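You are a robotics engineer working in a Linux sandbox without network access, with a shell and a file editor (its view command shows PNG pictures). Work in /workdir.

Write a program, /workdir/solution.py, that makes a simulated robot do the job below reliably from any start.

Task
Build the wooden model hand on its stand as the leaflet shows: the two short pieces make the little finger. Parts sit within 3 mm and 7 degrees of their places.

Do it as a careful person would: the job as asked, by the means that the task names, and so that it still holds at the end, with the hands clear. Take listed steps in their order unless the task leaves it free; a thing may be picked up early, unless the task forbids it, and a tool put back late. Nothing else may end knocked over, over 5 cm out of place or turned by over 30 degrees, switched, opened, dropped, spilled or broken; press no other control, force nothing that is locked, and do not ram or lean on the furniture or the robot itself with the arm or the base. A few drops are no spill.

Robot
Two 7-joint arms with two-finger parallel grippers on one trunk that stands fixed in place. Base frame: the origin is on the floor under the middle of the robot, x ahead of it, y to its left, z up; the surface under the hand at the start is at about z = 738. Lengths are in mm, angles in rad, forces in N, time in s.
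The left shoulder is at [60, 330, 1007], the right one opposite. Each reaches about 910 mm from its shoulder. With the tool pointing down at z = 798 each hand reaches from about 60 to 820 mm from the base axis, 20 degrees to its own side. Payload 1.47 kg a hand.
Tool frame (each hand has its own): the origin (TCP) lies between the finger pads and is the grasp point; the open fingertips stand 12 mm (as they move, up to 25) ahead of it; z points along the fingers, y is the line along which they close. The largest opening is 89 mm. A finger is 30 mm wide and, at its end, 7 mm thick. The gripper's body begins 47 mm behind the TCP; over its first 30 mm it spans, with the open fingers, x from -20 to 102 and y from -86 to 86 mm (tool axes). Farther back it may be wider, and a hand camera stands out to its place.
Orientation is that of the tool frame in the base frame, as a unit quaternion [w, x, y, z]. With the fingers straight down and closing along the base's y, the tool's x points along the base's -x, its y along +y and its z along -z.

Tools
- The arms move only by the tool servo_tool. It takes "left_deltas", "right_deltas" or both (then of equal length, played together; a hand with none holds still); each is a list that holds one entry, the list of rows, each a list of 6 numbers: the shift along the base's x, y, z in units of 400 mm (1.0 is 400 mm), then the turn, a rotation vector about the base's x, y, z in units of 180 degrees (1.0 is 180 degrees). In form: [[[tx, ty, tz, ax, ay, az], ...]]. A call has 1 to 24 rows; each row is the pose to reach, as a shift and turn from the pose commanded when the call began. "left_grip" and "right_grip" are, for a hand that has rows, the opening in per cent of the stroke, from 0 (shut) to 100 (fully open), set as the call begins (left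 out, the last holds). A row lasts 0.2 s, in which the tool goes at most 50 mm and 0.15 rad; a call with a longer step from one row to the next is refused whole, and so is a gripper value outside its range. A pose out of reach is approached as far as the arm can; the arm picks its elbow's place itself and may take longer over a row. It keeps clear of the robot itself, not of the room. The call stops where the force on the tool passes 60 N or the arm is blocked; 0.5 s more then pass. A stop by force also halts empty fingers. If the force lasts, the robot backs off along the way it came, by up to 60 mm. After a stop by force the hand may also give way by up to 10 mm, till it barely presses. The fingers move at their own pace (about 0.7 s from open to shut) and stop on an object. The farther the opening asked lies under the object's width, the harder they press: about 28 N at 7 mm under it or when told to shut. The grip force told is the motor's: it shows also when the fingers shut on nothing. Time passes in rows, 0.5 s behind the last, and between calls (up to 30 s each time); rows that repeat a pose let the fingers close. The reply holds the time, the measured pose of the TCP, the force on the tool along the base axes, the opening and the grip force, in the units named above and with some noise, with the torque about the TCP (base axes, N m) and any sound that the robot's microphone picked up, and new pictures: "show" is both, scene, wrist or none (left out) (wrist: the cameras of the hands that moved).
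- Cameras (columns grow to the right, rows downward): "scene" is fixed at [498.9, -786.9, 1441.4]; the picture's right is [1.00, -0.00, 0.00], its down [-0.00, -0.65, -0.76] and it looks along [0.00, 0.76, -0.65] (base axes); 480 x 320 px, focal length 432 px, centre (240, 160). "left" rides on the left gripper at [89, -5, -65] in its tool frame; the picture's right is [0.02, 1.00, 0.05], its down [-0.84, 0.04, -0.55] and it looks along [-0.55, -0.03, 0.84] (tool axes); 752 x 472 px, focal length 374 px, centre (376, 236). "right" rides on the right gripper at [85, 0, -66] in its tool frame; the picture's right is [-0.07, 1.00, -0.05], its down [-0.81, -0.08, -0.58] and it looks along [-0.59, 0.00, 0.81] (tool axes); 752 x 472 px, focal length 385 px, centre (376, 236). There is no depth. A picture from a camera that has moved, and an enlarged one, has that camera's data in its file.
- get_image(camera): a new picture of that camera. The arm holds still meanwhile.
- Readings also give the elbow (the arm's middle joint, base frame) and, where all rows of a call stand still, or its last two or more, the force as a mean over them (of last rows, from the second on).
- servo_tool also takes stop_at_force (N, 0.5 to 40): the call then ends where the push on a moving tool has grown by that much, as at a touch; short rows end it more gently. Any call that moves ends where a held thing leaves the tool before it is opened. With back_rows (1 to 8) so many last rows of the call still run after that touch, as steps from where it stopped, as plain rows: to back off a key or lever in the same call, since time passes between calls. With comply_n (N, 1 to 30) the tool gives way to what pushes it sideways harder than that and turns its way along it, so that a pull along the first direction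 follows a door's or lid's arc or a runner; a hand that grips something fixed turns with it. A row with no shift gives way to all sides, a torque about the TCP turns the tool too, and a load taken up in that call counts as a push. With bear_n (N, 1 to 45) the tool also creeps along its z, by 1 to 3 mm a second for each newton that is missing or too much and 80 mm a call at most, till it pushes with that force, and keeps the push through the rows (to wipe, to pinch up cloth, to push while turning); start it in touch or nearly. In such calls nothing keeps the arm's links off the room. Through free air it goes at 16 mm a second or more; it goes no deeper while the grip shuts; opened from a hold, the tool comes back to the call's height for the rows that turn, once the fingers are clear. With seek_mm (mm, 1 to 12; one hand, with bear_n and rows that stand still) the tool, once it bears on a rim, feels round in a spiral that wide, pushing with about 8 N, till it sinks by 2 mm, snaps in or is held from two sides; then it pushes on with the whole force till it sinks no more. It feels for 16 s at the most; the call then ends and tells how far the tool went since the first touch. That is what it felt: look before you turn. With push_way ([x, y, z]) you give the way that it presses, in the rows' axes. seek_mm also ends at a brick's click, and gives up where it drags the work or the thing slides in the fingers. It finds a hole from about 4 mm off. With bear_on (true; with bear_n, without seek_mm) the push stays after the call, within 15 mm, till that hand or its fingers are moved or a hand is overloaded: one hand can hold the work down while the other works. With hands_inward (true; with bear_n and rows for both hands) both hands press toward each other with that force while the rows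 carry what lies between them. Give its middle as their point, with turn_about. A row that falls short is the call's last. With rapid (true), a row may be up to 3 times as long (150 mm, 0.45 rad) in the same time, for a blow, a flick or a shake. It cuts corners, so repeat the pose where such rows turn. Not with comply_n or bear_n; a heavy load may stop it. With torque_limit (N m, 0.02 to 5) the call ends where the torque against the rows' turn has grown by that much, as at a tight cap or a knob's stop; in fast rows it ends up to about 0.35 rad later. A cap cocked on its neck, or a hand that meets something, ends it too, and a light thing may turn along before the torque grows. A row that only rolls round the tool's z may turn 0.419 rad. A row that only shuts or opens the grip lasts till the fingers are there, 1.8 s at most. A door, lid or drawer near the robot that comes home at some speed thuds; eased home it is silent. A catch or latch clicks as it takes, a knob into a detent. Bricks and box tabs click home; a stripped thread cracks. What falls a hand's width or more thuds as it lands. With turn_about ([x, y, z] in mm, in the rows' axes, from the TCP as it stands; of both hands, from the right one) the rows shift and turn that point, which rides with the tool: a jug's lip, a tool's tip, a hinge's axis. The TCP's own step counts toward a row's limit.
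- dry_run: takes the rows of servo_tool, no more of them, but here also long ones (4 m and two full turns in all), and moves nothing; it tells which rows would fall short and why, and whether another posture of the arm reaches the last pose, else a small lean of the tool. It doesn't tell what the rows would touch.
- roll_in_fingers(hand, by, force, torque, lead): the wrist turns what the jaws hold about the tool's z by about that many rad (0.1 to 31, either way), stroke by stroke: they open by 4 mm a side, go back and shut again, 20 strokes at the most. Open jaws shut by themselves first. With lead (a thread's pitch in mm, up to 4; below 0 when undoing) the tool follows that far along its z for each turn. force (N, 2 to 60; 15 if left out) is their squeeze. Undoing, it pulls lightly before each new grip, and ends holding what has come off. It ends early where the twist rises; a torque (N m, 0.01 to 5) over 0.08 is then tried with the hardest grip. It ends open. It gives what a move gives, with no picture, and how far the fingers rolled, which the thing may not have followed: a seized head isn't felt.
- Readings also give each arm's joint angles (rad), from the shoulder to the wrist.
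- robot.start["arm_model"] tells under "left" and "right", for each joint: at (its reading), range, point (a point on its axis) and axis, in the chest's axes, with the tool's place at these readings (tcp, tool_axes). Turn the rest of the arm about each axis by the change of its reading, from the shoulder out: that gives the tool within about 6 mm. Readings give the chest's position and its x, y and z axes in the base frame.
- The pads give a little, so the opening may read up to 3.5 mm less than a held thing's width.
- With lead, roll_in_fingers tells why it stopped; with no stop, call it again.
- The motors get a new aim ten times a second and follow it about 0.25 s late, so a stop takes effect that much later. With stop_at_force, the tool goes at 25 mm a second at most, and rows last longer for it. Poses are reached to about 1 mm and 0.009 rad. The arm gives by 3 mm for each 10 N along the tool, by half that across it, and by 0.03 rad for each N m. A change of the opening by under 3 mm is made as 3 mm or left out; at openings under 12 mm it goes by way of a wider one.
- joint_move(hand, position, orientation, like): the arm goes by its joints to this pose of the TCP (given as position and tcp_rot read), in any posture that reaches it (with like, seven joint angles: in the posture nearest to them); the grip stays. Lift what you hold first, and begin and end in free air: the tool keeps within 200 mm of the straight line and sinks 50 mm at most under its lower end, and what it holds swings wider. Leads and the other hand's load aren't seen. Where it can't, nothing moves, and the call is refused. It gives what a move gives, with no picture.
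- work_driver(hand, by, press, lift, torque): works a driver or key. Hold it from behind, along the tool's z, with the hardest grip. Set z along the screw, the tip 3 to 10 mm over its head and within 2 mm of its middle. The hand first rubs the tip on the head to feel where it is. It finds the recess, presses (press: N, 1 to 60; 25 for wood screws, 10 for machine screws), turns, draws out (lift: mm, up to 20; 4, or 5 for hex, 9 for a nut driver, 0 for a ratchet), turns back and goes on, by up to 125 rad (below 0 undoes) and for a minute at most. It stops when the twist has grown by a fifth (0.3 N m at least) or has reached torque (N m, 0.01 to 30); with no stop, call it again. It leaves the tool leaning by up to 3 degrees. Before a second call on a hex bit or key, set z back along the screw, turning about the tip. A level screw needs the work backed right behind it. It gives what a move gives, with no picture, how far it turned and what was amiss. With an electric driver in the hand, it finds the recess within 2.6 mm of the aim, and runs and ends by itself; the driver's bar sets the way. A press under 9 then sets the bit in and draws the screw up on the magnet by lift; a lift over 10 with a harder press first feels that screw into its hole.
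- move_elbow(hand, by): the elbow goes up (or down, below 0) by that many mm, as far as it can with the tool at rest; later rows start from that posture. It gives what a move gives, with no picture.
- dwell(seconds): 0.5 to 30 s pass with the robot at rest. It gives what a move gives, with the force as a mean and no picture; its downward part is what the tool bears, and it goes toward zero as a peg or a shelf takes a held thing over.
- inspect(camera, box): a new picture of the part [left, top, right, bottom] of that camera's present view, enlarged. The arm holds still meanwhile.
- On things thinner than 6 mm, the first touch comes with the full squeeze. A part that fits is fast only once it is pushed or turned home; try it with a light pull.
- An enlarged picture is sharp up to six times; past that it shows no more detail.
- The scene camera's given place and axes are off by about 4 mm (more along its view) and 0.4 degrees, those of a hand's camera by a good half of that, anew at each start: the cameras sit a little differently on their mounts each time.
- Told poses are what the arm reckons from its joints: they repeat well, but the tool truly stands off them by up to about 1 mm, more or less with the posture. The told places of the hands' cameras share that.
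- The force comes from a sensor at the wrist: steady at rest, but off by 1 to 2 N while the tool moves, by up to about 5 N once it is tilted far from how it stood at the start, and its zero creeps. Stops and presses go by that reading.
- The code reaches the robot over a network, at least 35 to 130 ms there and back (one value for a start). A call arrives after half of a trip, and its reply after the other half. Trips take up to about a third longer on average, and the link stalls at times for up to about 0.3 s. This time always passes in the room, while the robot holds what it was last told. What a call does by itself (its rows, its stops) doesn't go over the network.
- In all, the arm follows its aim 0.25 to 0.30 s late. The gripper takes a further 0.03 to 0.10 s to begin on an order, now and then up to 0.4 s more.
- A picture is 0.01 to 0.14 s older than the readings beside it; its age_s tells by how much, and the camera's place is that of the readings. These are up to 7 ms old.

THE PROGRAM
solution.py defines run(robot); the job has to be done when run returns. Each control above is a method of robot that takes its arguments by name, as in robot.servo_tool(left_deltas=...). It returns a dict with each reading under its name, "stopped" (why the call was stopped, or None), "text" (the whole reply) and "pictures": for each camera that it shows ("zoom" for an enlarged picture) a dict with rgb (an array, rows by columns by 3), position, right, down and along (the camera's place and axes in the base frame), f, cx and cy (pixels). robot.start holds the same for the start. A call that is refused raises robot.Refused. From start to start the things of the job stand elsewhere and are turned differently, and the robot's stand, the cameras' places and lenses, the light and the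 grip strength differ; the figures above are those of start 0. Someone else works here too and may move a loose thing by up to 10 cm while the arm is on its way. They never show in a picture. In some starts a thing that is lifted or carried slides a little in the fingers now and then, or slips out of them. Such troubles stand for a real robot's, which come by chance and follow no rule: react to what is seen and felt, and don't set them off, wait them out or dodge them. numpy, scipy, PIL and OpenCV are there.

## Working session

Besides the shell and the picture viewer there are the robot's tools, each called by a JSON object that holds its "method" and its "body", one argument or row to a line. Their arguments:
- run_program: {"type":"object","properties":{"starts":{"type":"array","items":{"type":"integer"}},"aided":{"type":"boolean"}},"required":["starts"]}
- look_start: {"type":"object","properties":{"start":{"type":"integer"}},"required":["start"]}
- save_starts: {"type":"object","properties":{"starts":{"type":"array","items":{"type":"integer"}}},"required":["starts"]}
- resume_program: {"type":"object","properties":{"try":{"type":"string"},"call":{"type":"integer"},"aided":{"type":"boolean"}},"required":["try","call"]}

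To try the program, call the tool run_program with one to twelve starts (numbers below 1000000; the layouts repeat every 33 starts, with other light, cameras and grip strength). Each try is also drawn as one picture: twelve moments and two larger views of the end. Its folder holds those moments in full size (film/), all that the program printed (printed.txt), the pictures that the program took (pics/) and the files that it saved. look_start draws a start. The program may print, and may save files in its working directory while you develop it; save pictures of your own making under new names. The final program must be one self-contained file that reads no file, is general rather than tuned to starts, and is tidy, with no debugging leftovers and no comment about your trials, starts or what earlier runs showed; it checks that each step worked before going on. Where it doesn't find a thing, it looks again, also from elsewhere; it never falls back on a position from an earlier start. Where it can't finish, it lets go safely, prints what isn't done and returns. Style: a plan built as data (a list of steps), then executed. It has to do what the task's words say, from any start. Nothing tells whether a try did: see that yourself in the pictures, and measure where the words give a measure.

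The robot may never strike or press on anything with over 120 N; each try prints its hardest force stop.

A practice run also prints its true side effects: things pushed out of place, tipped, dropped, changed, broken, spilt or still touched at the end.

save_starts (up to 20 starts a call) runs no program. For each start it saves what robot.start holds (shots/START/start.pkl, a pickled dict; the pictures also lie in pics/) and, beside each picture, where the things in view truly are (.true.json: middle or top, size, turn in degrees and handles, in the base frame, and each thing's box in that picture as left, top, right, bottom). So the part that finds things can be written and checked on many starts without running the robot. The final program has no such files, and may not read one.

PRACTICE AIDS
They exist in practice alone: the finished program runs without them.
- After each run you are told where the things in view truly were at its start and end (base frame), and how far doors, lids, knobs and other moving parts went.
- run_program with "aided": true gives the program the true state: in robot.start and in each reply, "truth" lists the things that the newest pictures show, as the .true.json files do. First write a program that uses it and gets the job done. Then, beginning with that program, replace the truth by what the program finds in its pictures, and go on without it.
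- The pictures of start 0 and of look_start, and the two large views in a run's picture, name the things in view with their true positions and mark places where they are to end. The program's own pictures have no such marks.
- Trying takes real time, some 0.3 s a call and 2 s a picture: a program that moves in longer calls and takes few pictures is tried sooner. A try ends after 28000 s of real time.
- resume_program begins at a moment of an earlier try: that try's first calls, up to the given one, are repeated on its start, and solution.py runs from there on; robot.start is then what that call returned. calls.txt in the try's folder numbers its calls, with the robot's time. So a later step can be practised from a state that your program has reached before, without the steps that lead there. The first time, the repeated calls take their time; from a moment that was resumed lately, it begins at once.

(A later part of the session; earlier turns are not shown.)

View /workdir/dev/sheet.png

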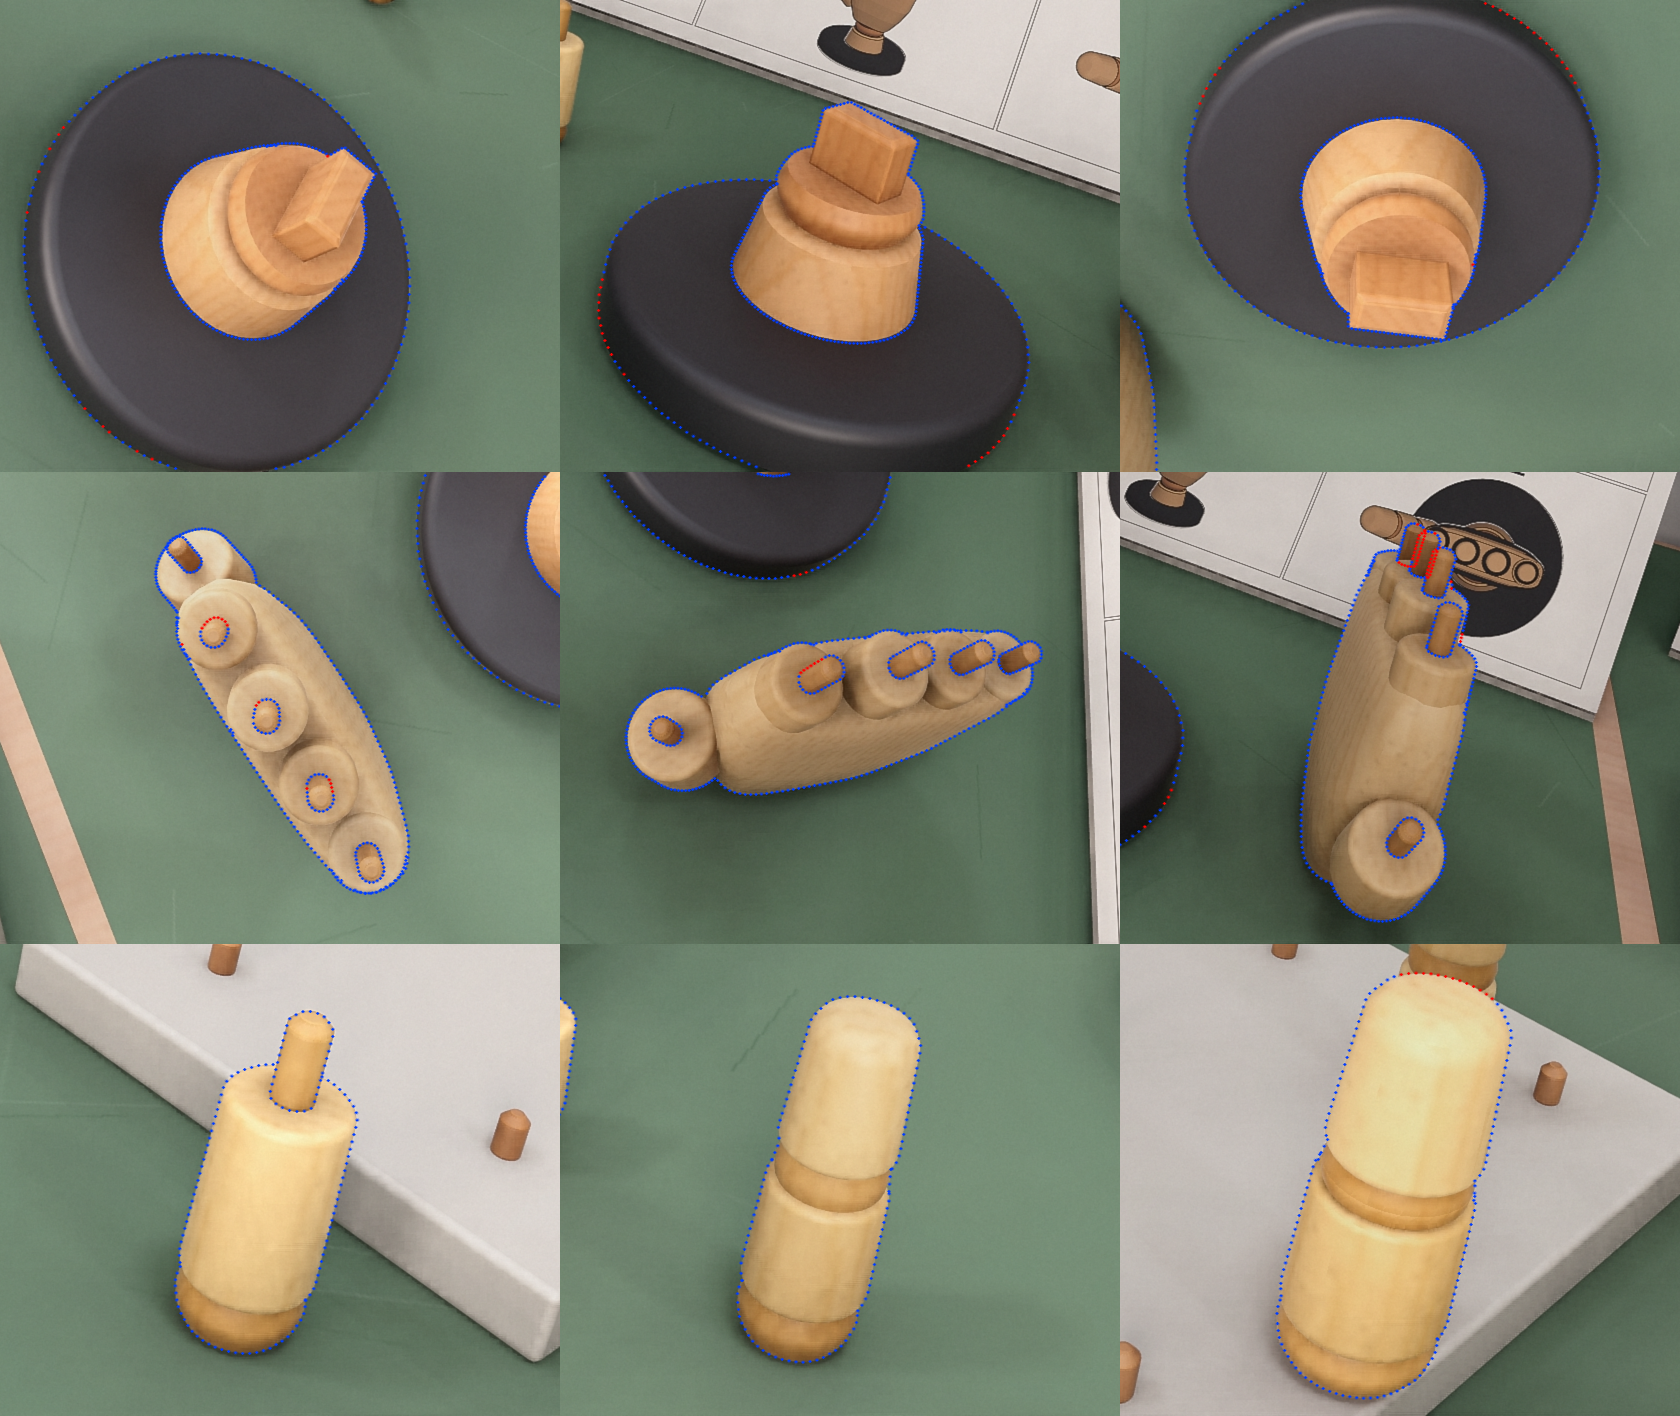

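```bash
cd /workdir && ls -la . src dev runs
```

```text
.:
total 60
drwxr-xr-x  8 agent agent  4096 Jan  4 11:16 .
drwxr-xr-x 22 root  root   4096 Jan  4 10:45 ..
drwxr-xr-x  2 agent agent  4096 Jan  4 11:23 dev
drwxr-xr-x  2 agent agent  4096 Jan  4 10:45 pics
drwxr-xr-x  9 agent agent  4096 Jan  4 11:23 runs
drwxr-xr-x 42 agent agent  4096 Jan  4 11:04 shots
-rw-r--r--  1 agent agent 23742 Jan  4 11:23 solution.py
drwxr-xr-x  2 agent agent  4096 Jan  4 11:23 src
drwxr-xr-x  3 agent agent  4096 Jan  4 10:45 start0

dev:
total 4548
drwxr-xr-x 2 agent agent    4096 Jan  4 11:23 .
drwxr-xr-x 8 agent agent    4096 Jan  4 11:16 ..
-rw-r--r-- 1 agent agent    3219 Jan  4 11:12 base.py
-rw-r--r-- 1 agent agent    3369 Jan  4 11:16 cal.py
-rw-r--r-- 1 agent agent    1567 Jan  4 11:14 col.py
-rw-r--r-- 1 agent agent     858 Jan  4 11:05 e1.py
-rw-r--r-- 1 agent agent    2503 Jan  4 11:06 e2.py
-rw-r--r-- 1 agent agent    2618 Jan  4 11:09 e3.py
-rw-r--r-- 1 agent agent    2059 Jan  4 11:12 e4.py
-rw-r--r-- 1 agent agent    2178 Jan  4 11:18 e5.py
-rw-r--r-- 1 agent agent    1620 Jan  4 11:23 e6.py
-rw-r--r-- 1 agent agent    1065 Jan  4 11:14 ik0.py
-rw-r--r-- 1 agent agent    1128 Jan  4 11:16 lib.py
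-rw-r--r-- 1 agent agent    1481 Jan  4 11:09 ortho.py
-rw-r--r-- 1 agent agent     226 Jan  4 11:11 pk.py
-rw-r--r-- 1 agent agent    1940 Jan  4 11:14 rect.py
-rw-r--r-- 1 agent agent     895 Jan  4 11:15 rect2.py
-rw-r--r-- 1 agent agent    4109 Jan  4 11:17 shapes_fit.py
-rw-r--r-- 1 agent agent 2850932 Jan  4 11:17 sheet.png
-rw-r--r-- 1 agent agent     776 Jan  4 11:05 sheet.py
-rw-r--r-- 1 agent agent 1669999 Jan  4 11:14 sheet2.png
-rw-r--r-- 1 agent agent     817 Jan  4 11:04 tab.py
-rw-r--r-- 1 agent agent   41393 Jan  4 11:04 tab.txt

runs:
total 36
drwxr-xr-x 9 agent agent 4096 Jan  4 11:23 .
drwxr-xr-x 8 agent agent 4096 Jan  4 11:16 ..
drwxr-xr-x 3 agent agent 4096 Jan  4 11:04 003_start1
drwxr-xr-x 4 agent agent 4096 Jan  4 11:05 004_start0
drwxr-xr-x 4 agent agent 4096 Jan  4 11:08 005_start0
drwxr-xr-x 4 agent agent 4096 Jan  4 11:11 006_start0
drwxr-xr-x 4 agent agent 4096 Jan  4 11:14 007_start0
drwxr-xr-x 4 agent agent 4096 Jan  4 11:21 008_start0
drwxr-xr-x 4 agent agent 4096 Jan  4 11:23 009_start9

src:
total 40
drwxr-xr-x 2 agent agent 4096 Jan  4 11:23 .
drwxr-xr-x 8 agent agent 4096 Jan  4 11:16 ..
-rw-r--r-- 1 agent agent 1683 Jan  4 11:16 a_geometry.py
-rw-r--r-- 1 agent agent 4225 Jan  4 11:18 b_shapes.py
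-rw-r--r-- 1 agent agent 9331 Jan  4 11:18 c_vision.py
-rw-r--r-- 1 agent agent 6883 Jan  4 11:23 d_arms.py
```

```bash
cd /workdir && cat src/a_geometry.py src/b_shapes.py
```

```text
"""Builds the wooden model hand on its stand.

The parts are found by fitting their outlines to pictures from several sides.
Grasps and paths are searched with a model of the arms and of what stands on
the table. Lengths are in mm, angles in rad; a pose is a 4 x 4 matrix.
"""
import itertools
from collections import namedtuple

import cv2
import numpy as np
from scipy import ndimage
from scipy.spatial import cKDTree
from scipy.spatial.transform import Rotation

# ---------------------------------------------------------------- geometry

X, Y, Z = np.eye(3)


def unit(v):
    return v / np.maximum(np.linalg.norm(v, axis=-1, keepdims=True), 1e-9)


def shift(v):
    pose = np.eye(4)
    pose[:3, 3] = v
    return pose


def turn(rotvec):
    pose = np.eye(4)
    pose[:3, :3] = cv2.Rodrigues(np.array(rotvec, float))[0]
    return pose


def inverse(pose):
    return np.linalg.inv(pose)


def carry(pose, points):
    return np.asarray(points, float) @ pose[:3, :3].T + pose[:3, 3]


def nudged(pose, move, rotvec=(0, 0, 0), about=None):
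    """The pose turned about a point (its origin by default) and moved, in base axes."""
    about = pose[:3, 3] if about is None else about
    return shift(about + move) @ turn(rotvec) @ shift(-about) @ pose


def between(a, b):
    """The shift and the rotation vector that lead from pose a to pose b."""
    return b[:3, 3] - a[:3, 3], Rotation.from_matrix(b[:3, :3] @ a[:3, :3].T).as_rotvec()


def angle(u, v):
    return float(np.arccos(np.clip(unit(u) @ unit(v), -1, 1)))


def heading(v):
    return float(np.arctan2(v[1], v[0]))


def corners(low, high):
    return np.array(list(itertools.product(*zip(low, high))), float)


# ------------------------------------------------------ shapes of the parts
# Every part is a union of convex solids, at the kit's nominal size, with its
# origin in the middle of its underside. The true size is measured as a factor.

Solid = namedtuple("Solid", "points look")


def loft(sections, power=2.0, count=40):
    """Points of oval sections, each given as (half width, half depth, height)."""
    a = np.linspace(0, 2 * np.pi, count, endpoint=False)
    c, s = (np.sign(v) * np.abs(v) ** (2 / power) for v in (np.cos(a), np.sin(a)))
    return np.vstack([np.c_[w * c, d * s, np.full(count, z)] for w, d, z in sections])


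def turned(profile, place=np.eye(4), look="wood"):
    return Solid(carry(place, loft([(r, r, z) for r, z in profile])), look)


PEG_LENGTH = 11.5
TENON_LENGTH = 16.0


def peg(place):
    return turned([(2.9, 0), (2.9, 10.2), (1.7, PEG_LENGTH)], place, "peg")


def ball(r):
    return turned([(r - 2.35, 0), (r - 1.05, 2), (r - 0.45, 4.2), (r - 1.2, 8)])


def joint(r, length):
    body = [(r - 0.3, 8), (r, 9.2), (0.94 * r, length - 1.2), (0.82 * r, length)]
    return [ball(r), turned(body), peg(shift(length * Z))]


def fingertip(r, waist, length):
    lower = [(r - 0.3, 8), (r, 9.2), (0.945 * r, waist - 1), (0.87 * r, waist)]
    ring = [(0.9 * r, waist), (0.875 * r, waist + 2), (0.825 * r, waist + 5)]
    upper = [(0.885 * r, waist + 5), (0.92 * r, waist + 6), (0.82 * r, length - 0.34 * r),
             (0.68 * r, length - 0.11 * r), (0.4 * r, length)]
    return [ball(r), turned(lower), turned(ring), turned(upper)]


SEATS = {
    "wrist": shift([0, 0, 46.2]),
    "thumb": shift([-50, 0, 36.6]) @ turn(-np.radians(35) * Y),
    "index": shift([-33, 0, 78.5]),
    "middle": shift([-11, 0, 83.5]),
    "ring": shift([11, 0, 79.5]),
    "little": shift([32.5, 0, 73.5]),
    "long joint": shift([0, 0, 35.4]),
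    "short joint": shift([0, 0, 23.5]),
}
FINGERS = ("index", "middle", "ring", "little")


def palm():
    body = [(21.1, 12.6, 0), (23.8, 14.9, 2), (32.7, 16.7, 18), (40, 16, 36),
            (43.7, 13.5, 60), (42.8, 11.6, 70), (40.5, 9.3, 72)]
    root = [(7.1, -30), (12.6, -18), (11.8, -1.5), (10.7, 0)]
    knuckle = [(10.3, -12), (9.5, -0.9), (8.2, 0)]
    solids = [Solid(loft(body, 3.4), "wood"), turned(root, SEATS["thumb"]), peg(SEATS["thumb"])]
    for finger in FINGERS:
        solids += [turned(knuckle, SEATS[finger]), peg(SEATS[finger])]
    return solids


def stand():
    tenon = np.vstack([corners([-11.15, -5.1, 46], [11.15, 5.1, 61.3]),
                       corners([-9.9, -4, 46], [9.9, 4, 62.2])])
    return [turned([(52.5, 0), (55, 2.5), (55, 12.8), (53.9, 15.1)], look="dark"),
            turned([(24.4, 16), (20.8, 34.9), (17, 37)]),
            turned([(16, 37), (19, 42), (18.2, 44.6), (17.4, 46.2)]),
            Solid(tenon, "wood")]


SHAPES = {
    "stand": stand(),
    "palm": palm(),
    "thumb": fingertip(11.5, 28.5, 56),
    "long joint": joint(9.3, 35.4),
    "short joint": joint(8.1, 23.5),
    "long tip": fingertip(8.6, 24.8, 49.1),
    "short tip": fingertip(7.5, 18.5, 36.2),
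}
HEIGHT = {kind: max(s.points[:, 2].max() for s in solids) for kind, solids in SHAPES.items()}
RADIUS = {kind: max(s.points[:, 1].max() for s in solids) for kind, solids in SHAPES.items()}


class Part:
    """A part of the kit, where it is believed to be."""

    def __init__(self, kind, pose):
        self.kind = kind
        self.pose = pose
        self.support = 0.0


# ----------------------------------------------------- shape of the gripper

def finger_reach(opening):
    """How far the fingertips stand ahead of the TCP."""
    return np.sqrt(55.0 ** 2 - (opening / 2 - 8.7) ** 2) - 30.0


def finger_boxes(opening):
    """Pads, ribs and links of both fingers as (low, high) corners in the tool frame."""
    y, tip = opening / 2, finger_reach(opening)
    one = np.array([
        [[-15.5, y, tip - 40], [15.5, y + 7, tip]],
        [[-8, y + 2, tip - 50], [8, y + 14, tip - 9]],
        [[-15, min(y + 4, 20), -50], [15, y + 17, tip - 40]],
        [[-7, y + 14, -50], [7, y + 30, tip - 45]],
    ])
    other = one.copy()
    other[:, :, 1] = -one[:, ::-1, 1]
    return np.stack([one, other], 1).reshape(-1, 2, 3)
```

```bash
cd /workdir && cat src/c_vision.py src/d_arms.py
```

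```text
# ------------------------------------------------------------------ vision

class Optics:
    """What the pictures have taught: the kit's size and how each camera really sits."""

    def __init__(self):
        self.scale = 1.0
        self.trim = {name: np.zeros(6) for name in ("left", "right", "scene")}


class View:
    """One picture, with its colour maps and a mask of what hides the table."""

    def __init__(self, picture, camera, optics):
        self.camera, self.optics = camera, optics
        self.told = shift(picture["position"])
        self.told[:3, :3] = np.array([picture[k] for k in ("right", "down", "along")]).T
        self.f = picture["f"]
        self.middle = np.array([picture["cx"], picture["cy"]]) - 0.5
        self.rgb = picture["rgb"]
        r, g, b = cv2.split(cv2.GaussianBlur(np.float32(self.rgb), (0, 0), 0.9))
        total = r + g + b + 60
        self.warmth = (1.3 * r - 0.3 * g - b) / total
        self.redness = (r - g) / total
        self.light = (r + g + b) / 3
        self.hidden = np.zeros(r.shape, np.uint8)
        self.slack = np.zeros(3)

    @property
    def pose(self):
        trim = self.optics.trim[self.camera]
        return shift(self.slack) @ self.told @ shift(trim[:3]) @ turn(trim[3:])

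    def project(self, points):
        """Pixels and depths of points given in the base frame."""
        pose = self.pose
        local = (points - pose[:3, 3]) @ pose[:3, :3]
        depth = np.maximum(local[..., 2], 1.0)
        return self.middle + self.f * local[..., :2] / depth[..., None], depth

    def read(self, image, pixels, outside=0, smooth=False):
        """The image's values at these pixels."""
        return ndimage.map_coordinates(image, [pixels[..., 1], pixels[..., 0]],
                                       order=int(smooth), cval=outside)

    def paint(self, mask, points, margin=0.0):
        """Fills the outline of a convex solid, widened by a margin in mm."""
        pixels, depth = self.project(points)
        if depth.min() > 1:
            hull = cv2.convexHull(np.int32(np.clip(np.round(pixels), -20000, 20000)))
            cv2.fillConvexPoly(mask, hull, 1)
            if margin:
                width = int(min(2 * margin * self.f / depth.mean(), 200)) + 1
                cv2.polylines(mask, [hull], True, 1, width)

    def solids(self, part):
        return [Solid(carry(part.pose, s.points * self.optics.scale), s.look)
                for s in SHAPES[part.kind]]

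    def cover(self, parts, margin=0.0):
        """The mask of what these parts cover."""
        mask = np.zeros_like(self.hidden)
        for part in parts:
            for solid in self.solids(part):
                if solid.look != "dark":
                    self.paint(mask, solid.points, margin)
        return mask

    def rim(self, points):
        """Points along a convex solid's outline, and the outward normals in the picture."""
        pixels, depth = self.project(points)
        order = cv2.convexHull(np.float32(pixels), returnPoints=False)[:, 0]
        order = np.r_[order, order[0]]
        sides = np.diff(pixels[order], axis=0)
        ends = np.r_[0, np.cumsum(np.linalg.norm(sides, axis=1) + 1e-9)]
        step = max(2.0, self.f / depth.mean(), ends[-1] / 150)
        at = np.arange(step / 2, ends[-1], step)
        side = np.searchsorted(ends, at) - 1
        share = ((at - ends[side]) / (ends[side + 1] - ends[side]))[:, None]
        found = points[order[side]] * (1 - share) + points[order[side + 1]] * share
        return found, unit(sides[side][:, ::-1] * [1, -1])

    def edges(self, part, others, reach):
        """Seeks the picture's edges within reach (mm) of the part's visible outline.

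        Returns the outline points, the normals of the planes through them and the
        camera, how far out along those the edges lie (NaN: none), and mm per pixel.
        """
        own = self.cover([part])
        solids = self.solids(part)
        rims = [self.rim(solid.points) for solid in solids]
        points, normals = (np.vstack(column) for column in zip(*rims))
        looks = np.concatenate([[s.look] * len(rim[0]) for s, rim in zip(solids, rims)])
        pixels, depth = self.project(points)
        beyond = pixels + 2.5 * normals
        blocked = self.hidden | others
        clear = (self.read(blocked, beyond, 1) | self.read(blocked, pixels - normals, 1)) == 0
        clear &= (self.read(own, beyond) == 0) | (looks == "peg")
        points, normals, pixels, looks = (a[clear] for a in (points, normals, pixels, looks))
        grain = depth[clear] / self.f
        if not len(points):
            return points, points, grain, grain
        span = int(np.clip(reach / grain.mean(), 2, 120)) + 1
        steps = np.arange(-span - 2, span + 3)
        line = pixels[:, None] + steps[:, None] * normals[:, None]
        dark = (looks == "dark")[:, None]
        values = np.where(dark, self.read(self.redness, line, np.nan, True),
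                          self.read(self.warmth, line, np.nan, True))
        values[self.read(self.hidden, line) > 0] = np.nan
        drop = np.nan_to_num(values[:, 1:-3] - values[:, 3:-1]
                             + 0.5 * (values[:, :-4] - values[:, 4:]))
        middle, before, after = drop[:, 1:-1], drop[:, :-2], drop[:, 2:]
        peak = (middle >= before) & (middle > after) & (middle > 0.045)
        peak &= dark | (values[:, 1:-5] > 0.05)
        merit = peak * np.minimum(middle, 0.25) * np.exp(-(steps[3:-3] / span) ** 2)
        best = (np.arange(len(points)), merit.argmax(1))
        bend = np.minimum(before[best] - 2 * middle[best] + after[best], -1e-9)
        offset = steps[3:-3][best[1]] + 0.5 * (before[best] - after[best]) / bend
        offset[merit[best] <= 0] = np.nan
        planes = np.c_[normals, -np.sum(normals * (pixels - self.middle), 1) / self.f]
        length = np.linalg.norm(planes, axis=1)
        return points, unit(planes) @ self.pose[:3, :3].T, offset * grain / length, grain


UPRIGHT = np.array([20, 20, 1.0, 1e-4, 1e-4, 0.5])
TRIM_SPREAD = {"left": [2.0] * 3 + [0.004] * 3, "right": [2.0] * 3 + [0.004] * 3,
               "scene": [5.0] * 3 + [0.008] * 3}


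def middle_of(part, scale):
    return carry(part.pose, Z * HEIGHT[part.kind] * scale / 2)


def fit(parts, views, spread=UPRIGHT, reaches=(6, 4, 2.5, 1.5, 1), around=(), calibrate=False):
    """Moves the parts till their outlines lie on the pictures' edges.

    spread tells how far a part may shift and turn (base axes). With calibrate,
    the kit's size and the cameras' seats are fitted too. Each part's support
    becomes the share of its outline that was found.
    """
    optics = views[0].optics
    cameras = list(optics.trim)
    size = 6 * len(parts)
    trims = size + 1
    slacks = trims + 6 * len(cameras)
    loose = 1.0 if calibrate else 1e-4
    spreads = np.concatenate([np.broadcast_to(spread, (len(parts), 6)).ravel(), [0.05 * loose],
                              *(loose * np.array(TRIM_SPREAD[c]) for c in cameras),
                              np.full(3 * len(views), 0.4)])
    gone = np.zeros(len(spreads))
    if calibrate:
        gone[trims:slacks] = np.concatenate([optics.trim[c] for c in cameras])
    for view in views:
        view.slack = np.zeros(3)
    fixed = [view.cover([p for p in around if p not in parts], 0.7) for view in views]
    for reach in reaches:
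        normal = np.diag(spreads ** -2.0)
        pull = -gone / spreads ** 2
        tally = np.zeros((len(parts), 2))
        pivots = [middle_of(part, optics.scale) for part in parts]
        for v, view in enumerate(views):
            eye, axes = view.pose[:3, 3], view.pose[:3, :3]
            covers = [view.cover([part]) for part in parts]
            layers = sum(covers)
            for p, part in enumerate(parts):
                others = fixed[v] | (layers > covers[p])
                points, planes, gap, grain = view.edges(part, others, reach)
                tally[p] += np.sum(np.abs(gap) < 0.4 + 0.8 * grain), len(gap)
                seen = np.isfinite(gap)
                points, planes, gap, grain = (a[seen] for a in (points, planes, gap, grain))
                weight = (0.3 + grain) ** -2.0 / (1 + (gap / (0.35 * reach + 0.5 * grain)) ** 2) ** 2
                slope = np.c_[planes, np.cross(points - pivots[p], planes),
                              np.sum(planes * (points - part.pose[:3, 3]), 1),
                              -planes @ axes, -np.cross(points - eye, planes) @ axes, -planes]
                first = trims + 6 * cameras.index(view.camera)
                at = np.r_[6 * p:6 * p + 6, size, first:first + 6, slacks + 3 * v:slacks + 3 * v + 3]
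                normal[np.ix_(at, at)] += slope.T @ (slope * weight[:, None])
                pull[at] += slope.T @ (weight * gap)
        change = np.linalg.solve(normal, pull)
        gone += change
        for p, part in enumerate(parts):
            part.pose = nudged(part.pose, *change[6 * p:6 * p + 6].reshape(2, 3), pivots[p])
            part.support = tally[p, 0] / (tally[p, 1] + 5)
        optics.scale *= 1 + change[size]
        for camera, step in zip(cameras, change[trims:slacks].reshape(-1, 6)):
            optics.trim[camera] += step
        for view, step in zip(views, change[slacks:].reshape(-1, 3)):
            view.slack = view.slack + step


# -------------------------------------------------------------------- arms

STROKE = 88.7
EASY_POSTURE = np.array([0, 0, 0, 1.7, 0, 1.3, 0])
SKEW = np.cross(np.eye(3)[:, None], -np.eye(3))


class Setback(Exception):
    """A step did not go as planned; it may be tried anew."""


class Link:
    """The robot's controls and its latest readings."""

    def __init__(self, robot):
        self.robot = robot
        self.readings = robot.start

    def call(self, control, **arguments):
        try:
            reply = getattr(self.robot, control)(**arguments)
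        except self.robot.Refused as refusal:
            raise Setback(f"{control} was refused: {refusal}") from None
        if "left_position" in reply:
            self.readings = reply
        return reply


class Arm:
    """One arm: its readings, its kinematics and its plain moves."""

    def __init__(self, link, name):
        self.link, self.name = link, name
        start = link.robot.start
        model = start["arm_model"][name]
        chest = np.array(start["chest position"], float)
        self.zero = np.array(model["at"])
        self.limits = np.array(model["range"]) + [0.12, -0.12]
        self.limits[3] = [0.72, 2.75]
        self.points = np.array(model["point"]) + chest
        self.axes = unit(np.array(model["axis"], float))
        self.skews = np.einsum("ji,ikl->jkl", self.axes, SKEW)
        self.tool = shift(model["tcp"] + chest)
        self.tool[:3, :3] = Rotation.from_matrix(np.array(model["tool_axes"]).T).as_matrix()
        self.shoulder = self.points[0]
        self.side = np.sign(self.shoulder[1])
        self.held = None
        self.grip = None

    @property
    def pose(self):
        w, x, y, z = self.link.readings[f"{self.name}_tcp_rot"]
        pose = shift(self.link.readings[f"{self.name}_position"])
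        pose[:3, :3] = Rotation.from_quat([x, y, z, w]).as_matrix()
        return pose

    @property
    def joints(self):
        return np.array(self.link.readings[f"{self.name}_joint angles"], float)

    @property
    def opening(self):
        return self.link.readings[f"{self.name}_opening"]

    def frames(self, joints):
        """The tool's pose, and a point and the axis of each joint."""
        a = (joints - self.zero)[:, None, None]
        turns = np.eye(3) + np.sin(a) * self.skews + (1 - np.cos(a)) * (self.skews @ self.skews)
        chain = np.tile(np.eye(4), (7, 1, 1))
        chain[:, :3, :3] = turns
        chain[:, :3, 3] = self.points - np.einsum("jkl,jl->jk", turns, self.points)
        for j in range(1, 7):
            chain[j] = chain[j - 1] @ chain[j]
        points = np.einsum("jkl,jl->jk", chain[:, :3, :3], self.points) + chain[:, :3, 3]
        return chain[6] @ self.tool, points, np.einsum("jkl,jl->jk", chain[:, :3, :3], self.axes)

    def skeleton(self, joints):
        """Points along the middle of the links, from the shoulder to the flange."""
        tool, points, _ = self.frames(joints)
        knots = [points[0], points[3], points[4], carry(tool, -250 * Z), carry(tool, -200 * Z)]
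        return np.vstack([np.linspace(a, b, n) for a, b, n in zip(knots, knots[1:], (6, 8, 3, 2))])

    def strain(self, tool):
        """A quick cost of a pose from how far the arm stretches and the wrist rolls."""
        out = carry(tool, -247 * Z) - self.shoulder
        across = unit(out - (out @ tool[:3, 2]) * tool[:3, 2])
        stretch = np.linalg.norm(out - 76 * across)
        if stretch > 640:
            return np.inf
        return (max(0, stretch - 540) / 70) ** 2 + 0.15 * angle(across + 0.5 * Z, tool[:3, 0]) ** 2

    def posture(self, goal):
        """Joint angles for this pose with the elbow up, or None."""
        if not np.isfinite(self.strain(goal)):
            return None
        rest = EASY_POSTURE.copy()
        rest[0] = self.axes[0, 2] * heading(carry(goal, -247 * Z) - self.shoulder)
        joints = rest.copy()
        weights = np.array([0.3, 0, 0.6, 0, 0.15, 0, 0])
        for count in range(40):
            tool, points, axes = self.frames(joints)
            move, rotvec = between(tool, goal)
            error = np.r_[move / 300, rotvec]
            slope = np.vstack([np.cross(axes, tool[:3, 3] - points).T / 300, axes.T])
            if count > 10 and np.abs(error).max() < 3e-4:
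                joints[6] = (joints[6] + np.pi) % (2 * np.pi) - np.pi
                inside = np.all((joints > self.limits[:, 0]) & (joints < self.limits[:, 1]))
                nimble = np.linalg.svd(slope, compute_uv=False)[-1] > 0.04
                return joints if inside and nimble else None
            solver = np.linalg.solve(slope @ slope.T + 1e-4 * np.eye(6), slope).T
            ease = weights * (rest - joints) * (count < 10)
            step = solver @ (error - slope @ ease) + ease
            joints += step * min(1, 0.6 / max(np.abs(step).max(), 1e-9))
            joints[3] = max(joints[3], 0.55)
        return None

    def moved(self, reply):
        """Carries the held part's pose along, and notices if it is gone."""
        if self.held:
            self.held.pose = self.pose @ self.grip
            if self.opening < 2.0:
                part, self.held = self.held, None
                part.support = 0.0
                raise Setback(f"the {part.kind} is no longer in the fingers")
        return reply["stopped"]

    def servo(self, rows, **options):
        rows = [[float(v) for v in np.r_[move / 400, rotvec / np.pi]] for move, rotvec in rows]
        return self.moved(self.link.call("servo_tool", **{f"{self.name}_deltas": [rows]}, **options))

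    def slide(self, goal, pace=20.0, force=None):
        """Goes straight to the goal, by pace mm a row; returns why it stopped, if it did."""
        move, rotvec = between(self.pose, goal)
        if np.linalg.norm(rotvec) < 0.009:
            rotvec = np.zeros(3)
        count = int(np.clip(np.ceil(max(np.linalg.norm(move) / pace,
                                        np.linalg.norm(rotvec) / 0.1)), 1, 23))
        shares = [*np.arange(1, count + 1) / count, 1.0]
        options = {"stop_at_force": force} if force else {}
        return self.servo([(move * s, rotvec * s) for s in shares], **options)

    def set_opening(self, width):
        percent = float(np.clip(100 * width / STROKE, 0, 100))
        self.servo([(np.zeros(3), np.zeros(3))] * 3, **{f"{self.name}_grip": percent})

    def swing(self, joints):
        """Goes by the joints to this posture."""
        goal = self.frames(joints)[0]
        x, y, z, w = Rotation.from_matrix(goal[:3, :3]).as_quat().tolist()
        stopped = self.moved(self.link.call(
            "joint_move", hand=self.name, position=goal[:3, 3].tolist(),
            orientation=[w, x, y, z], like=joints.tolist()))
        if np.linalg.norm(between(self.pose, goal)[0]) > 10:
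            raise Setback(f"the {self.name} arm fell short: {stopped}")
```

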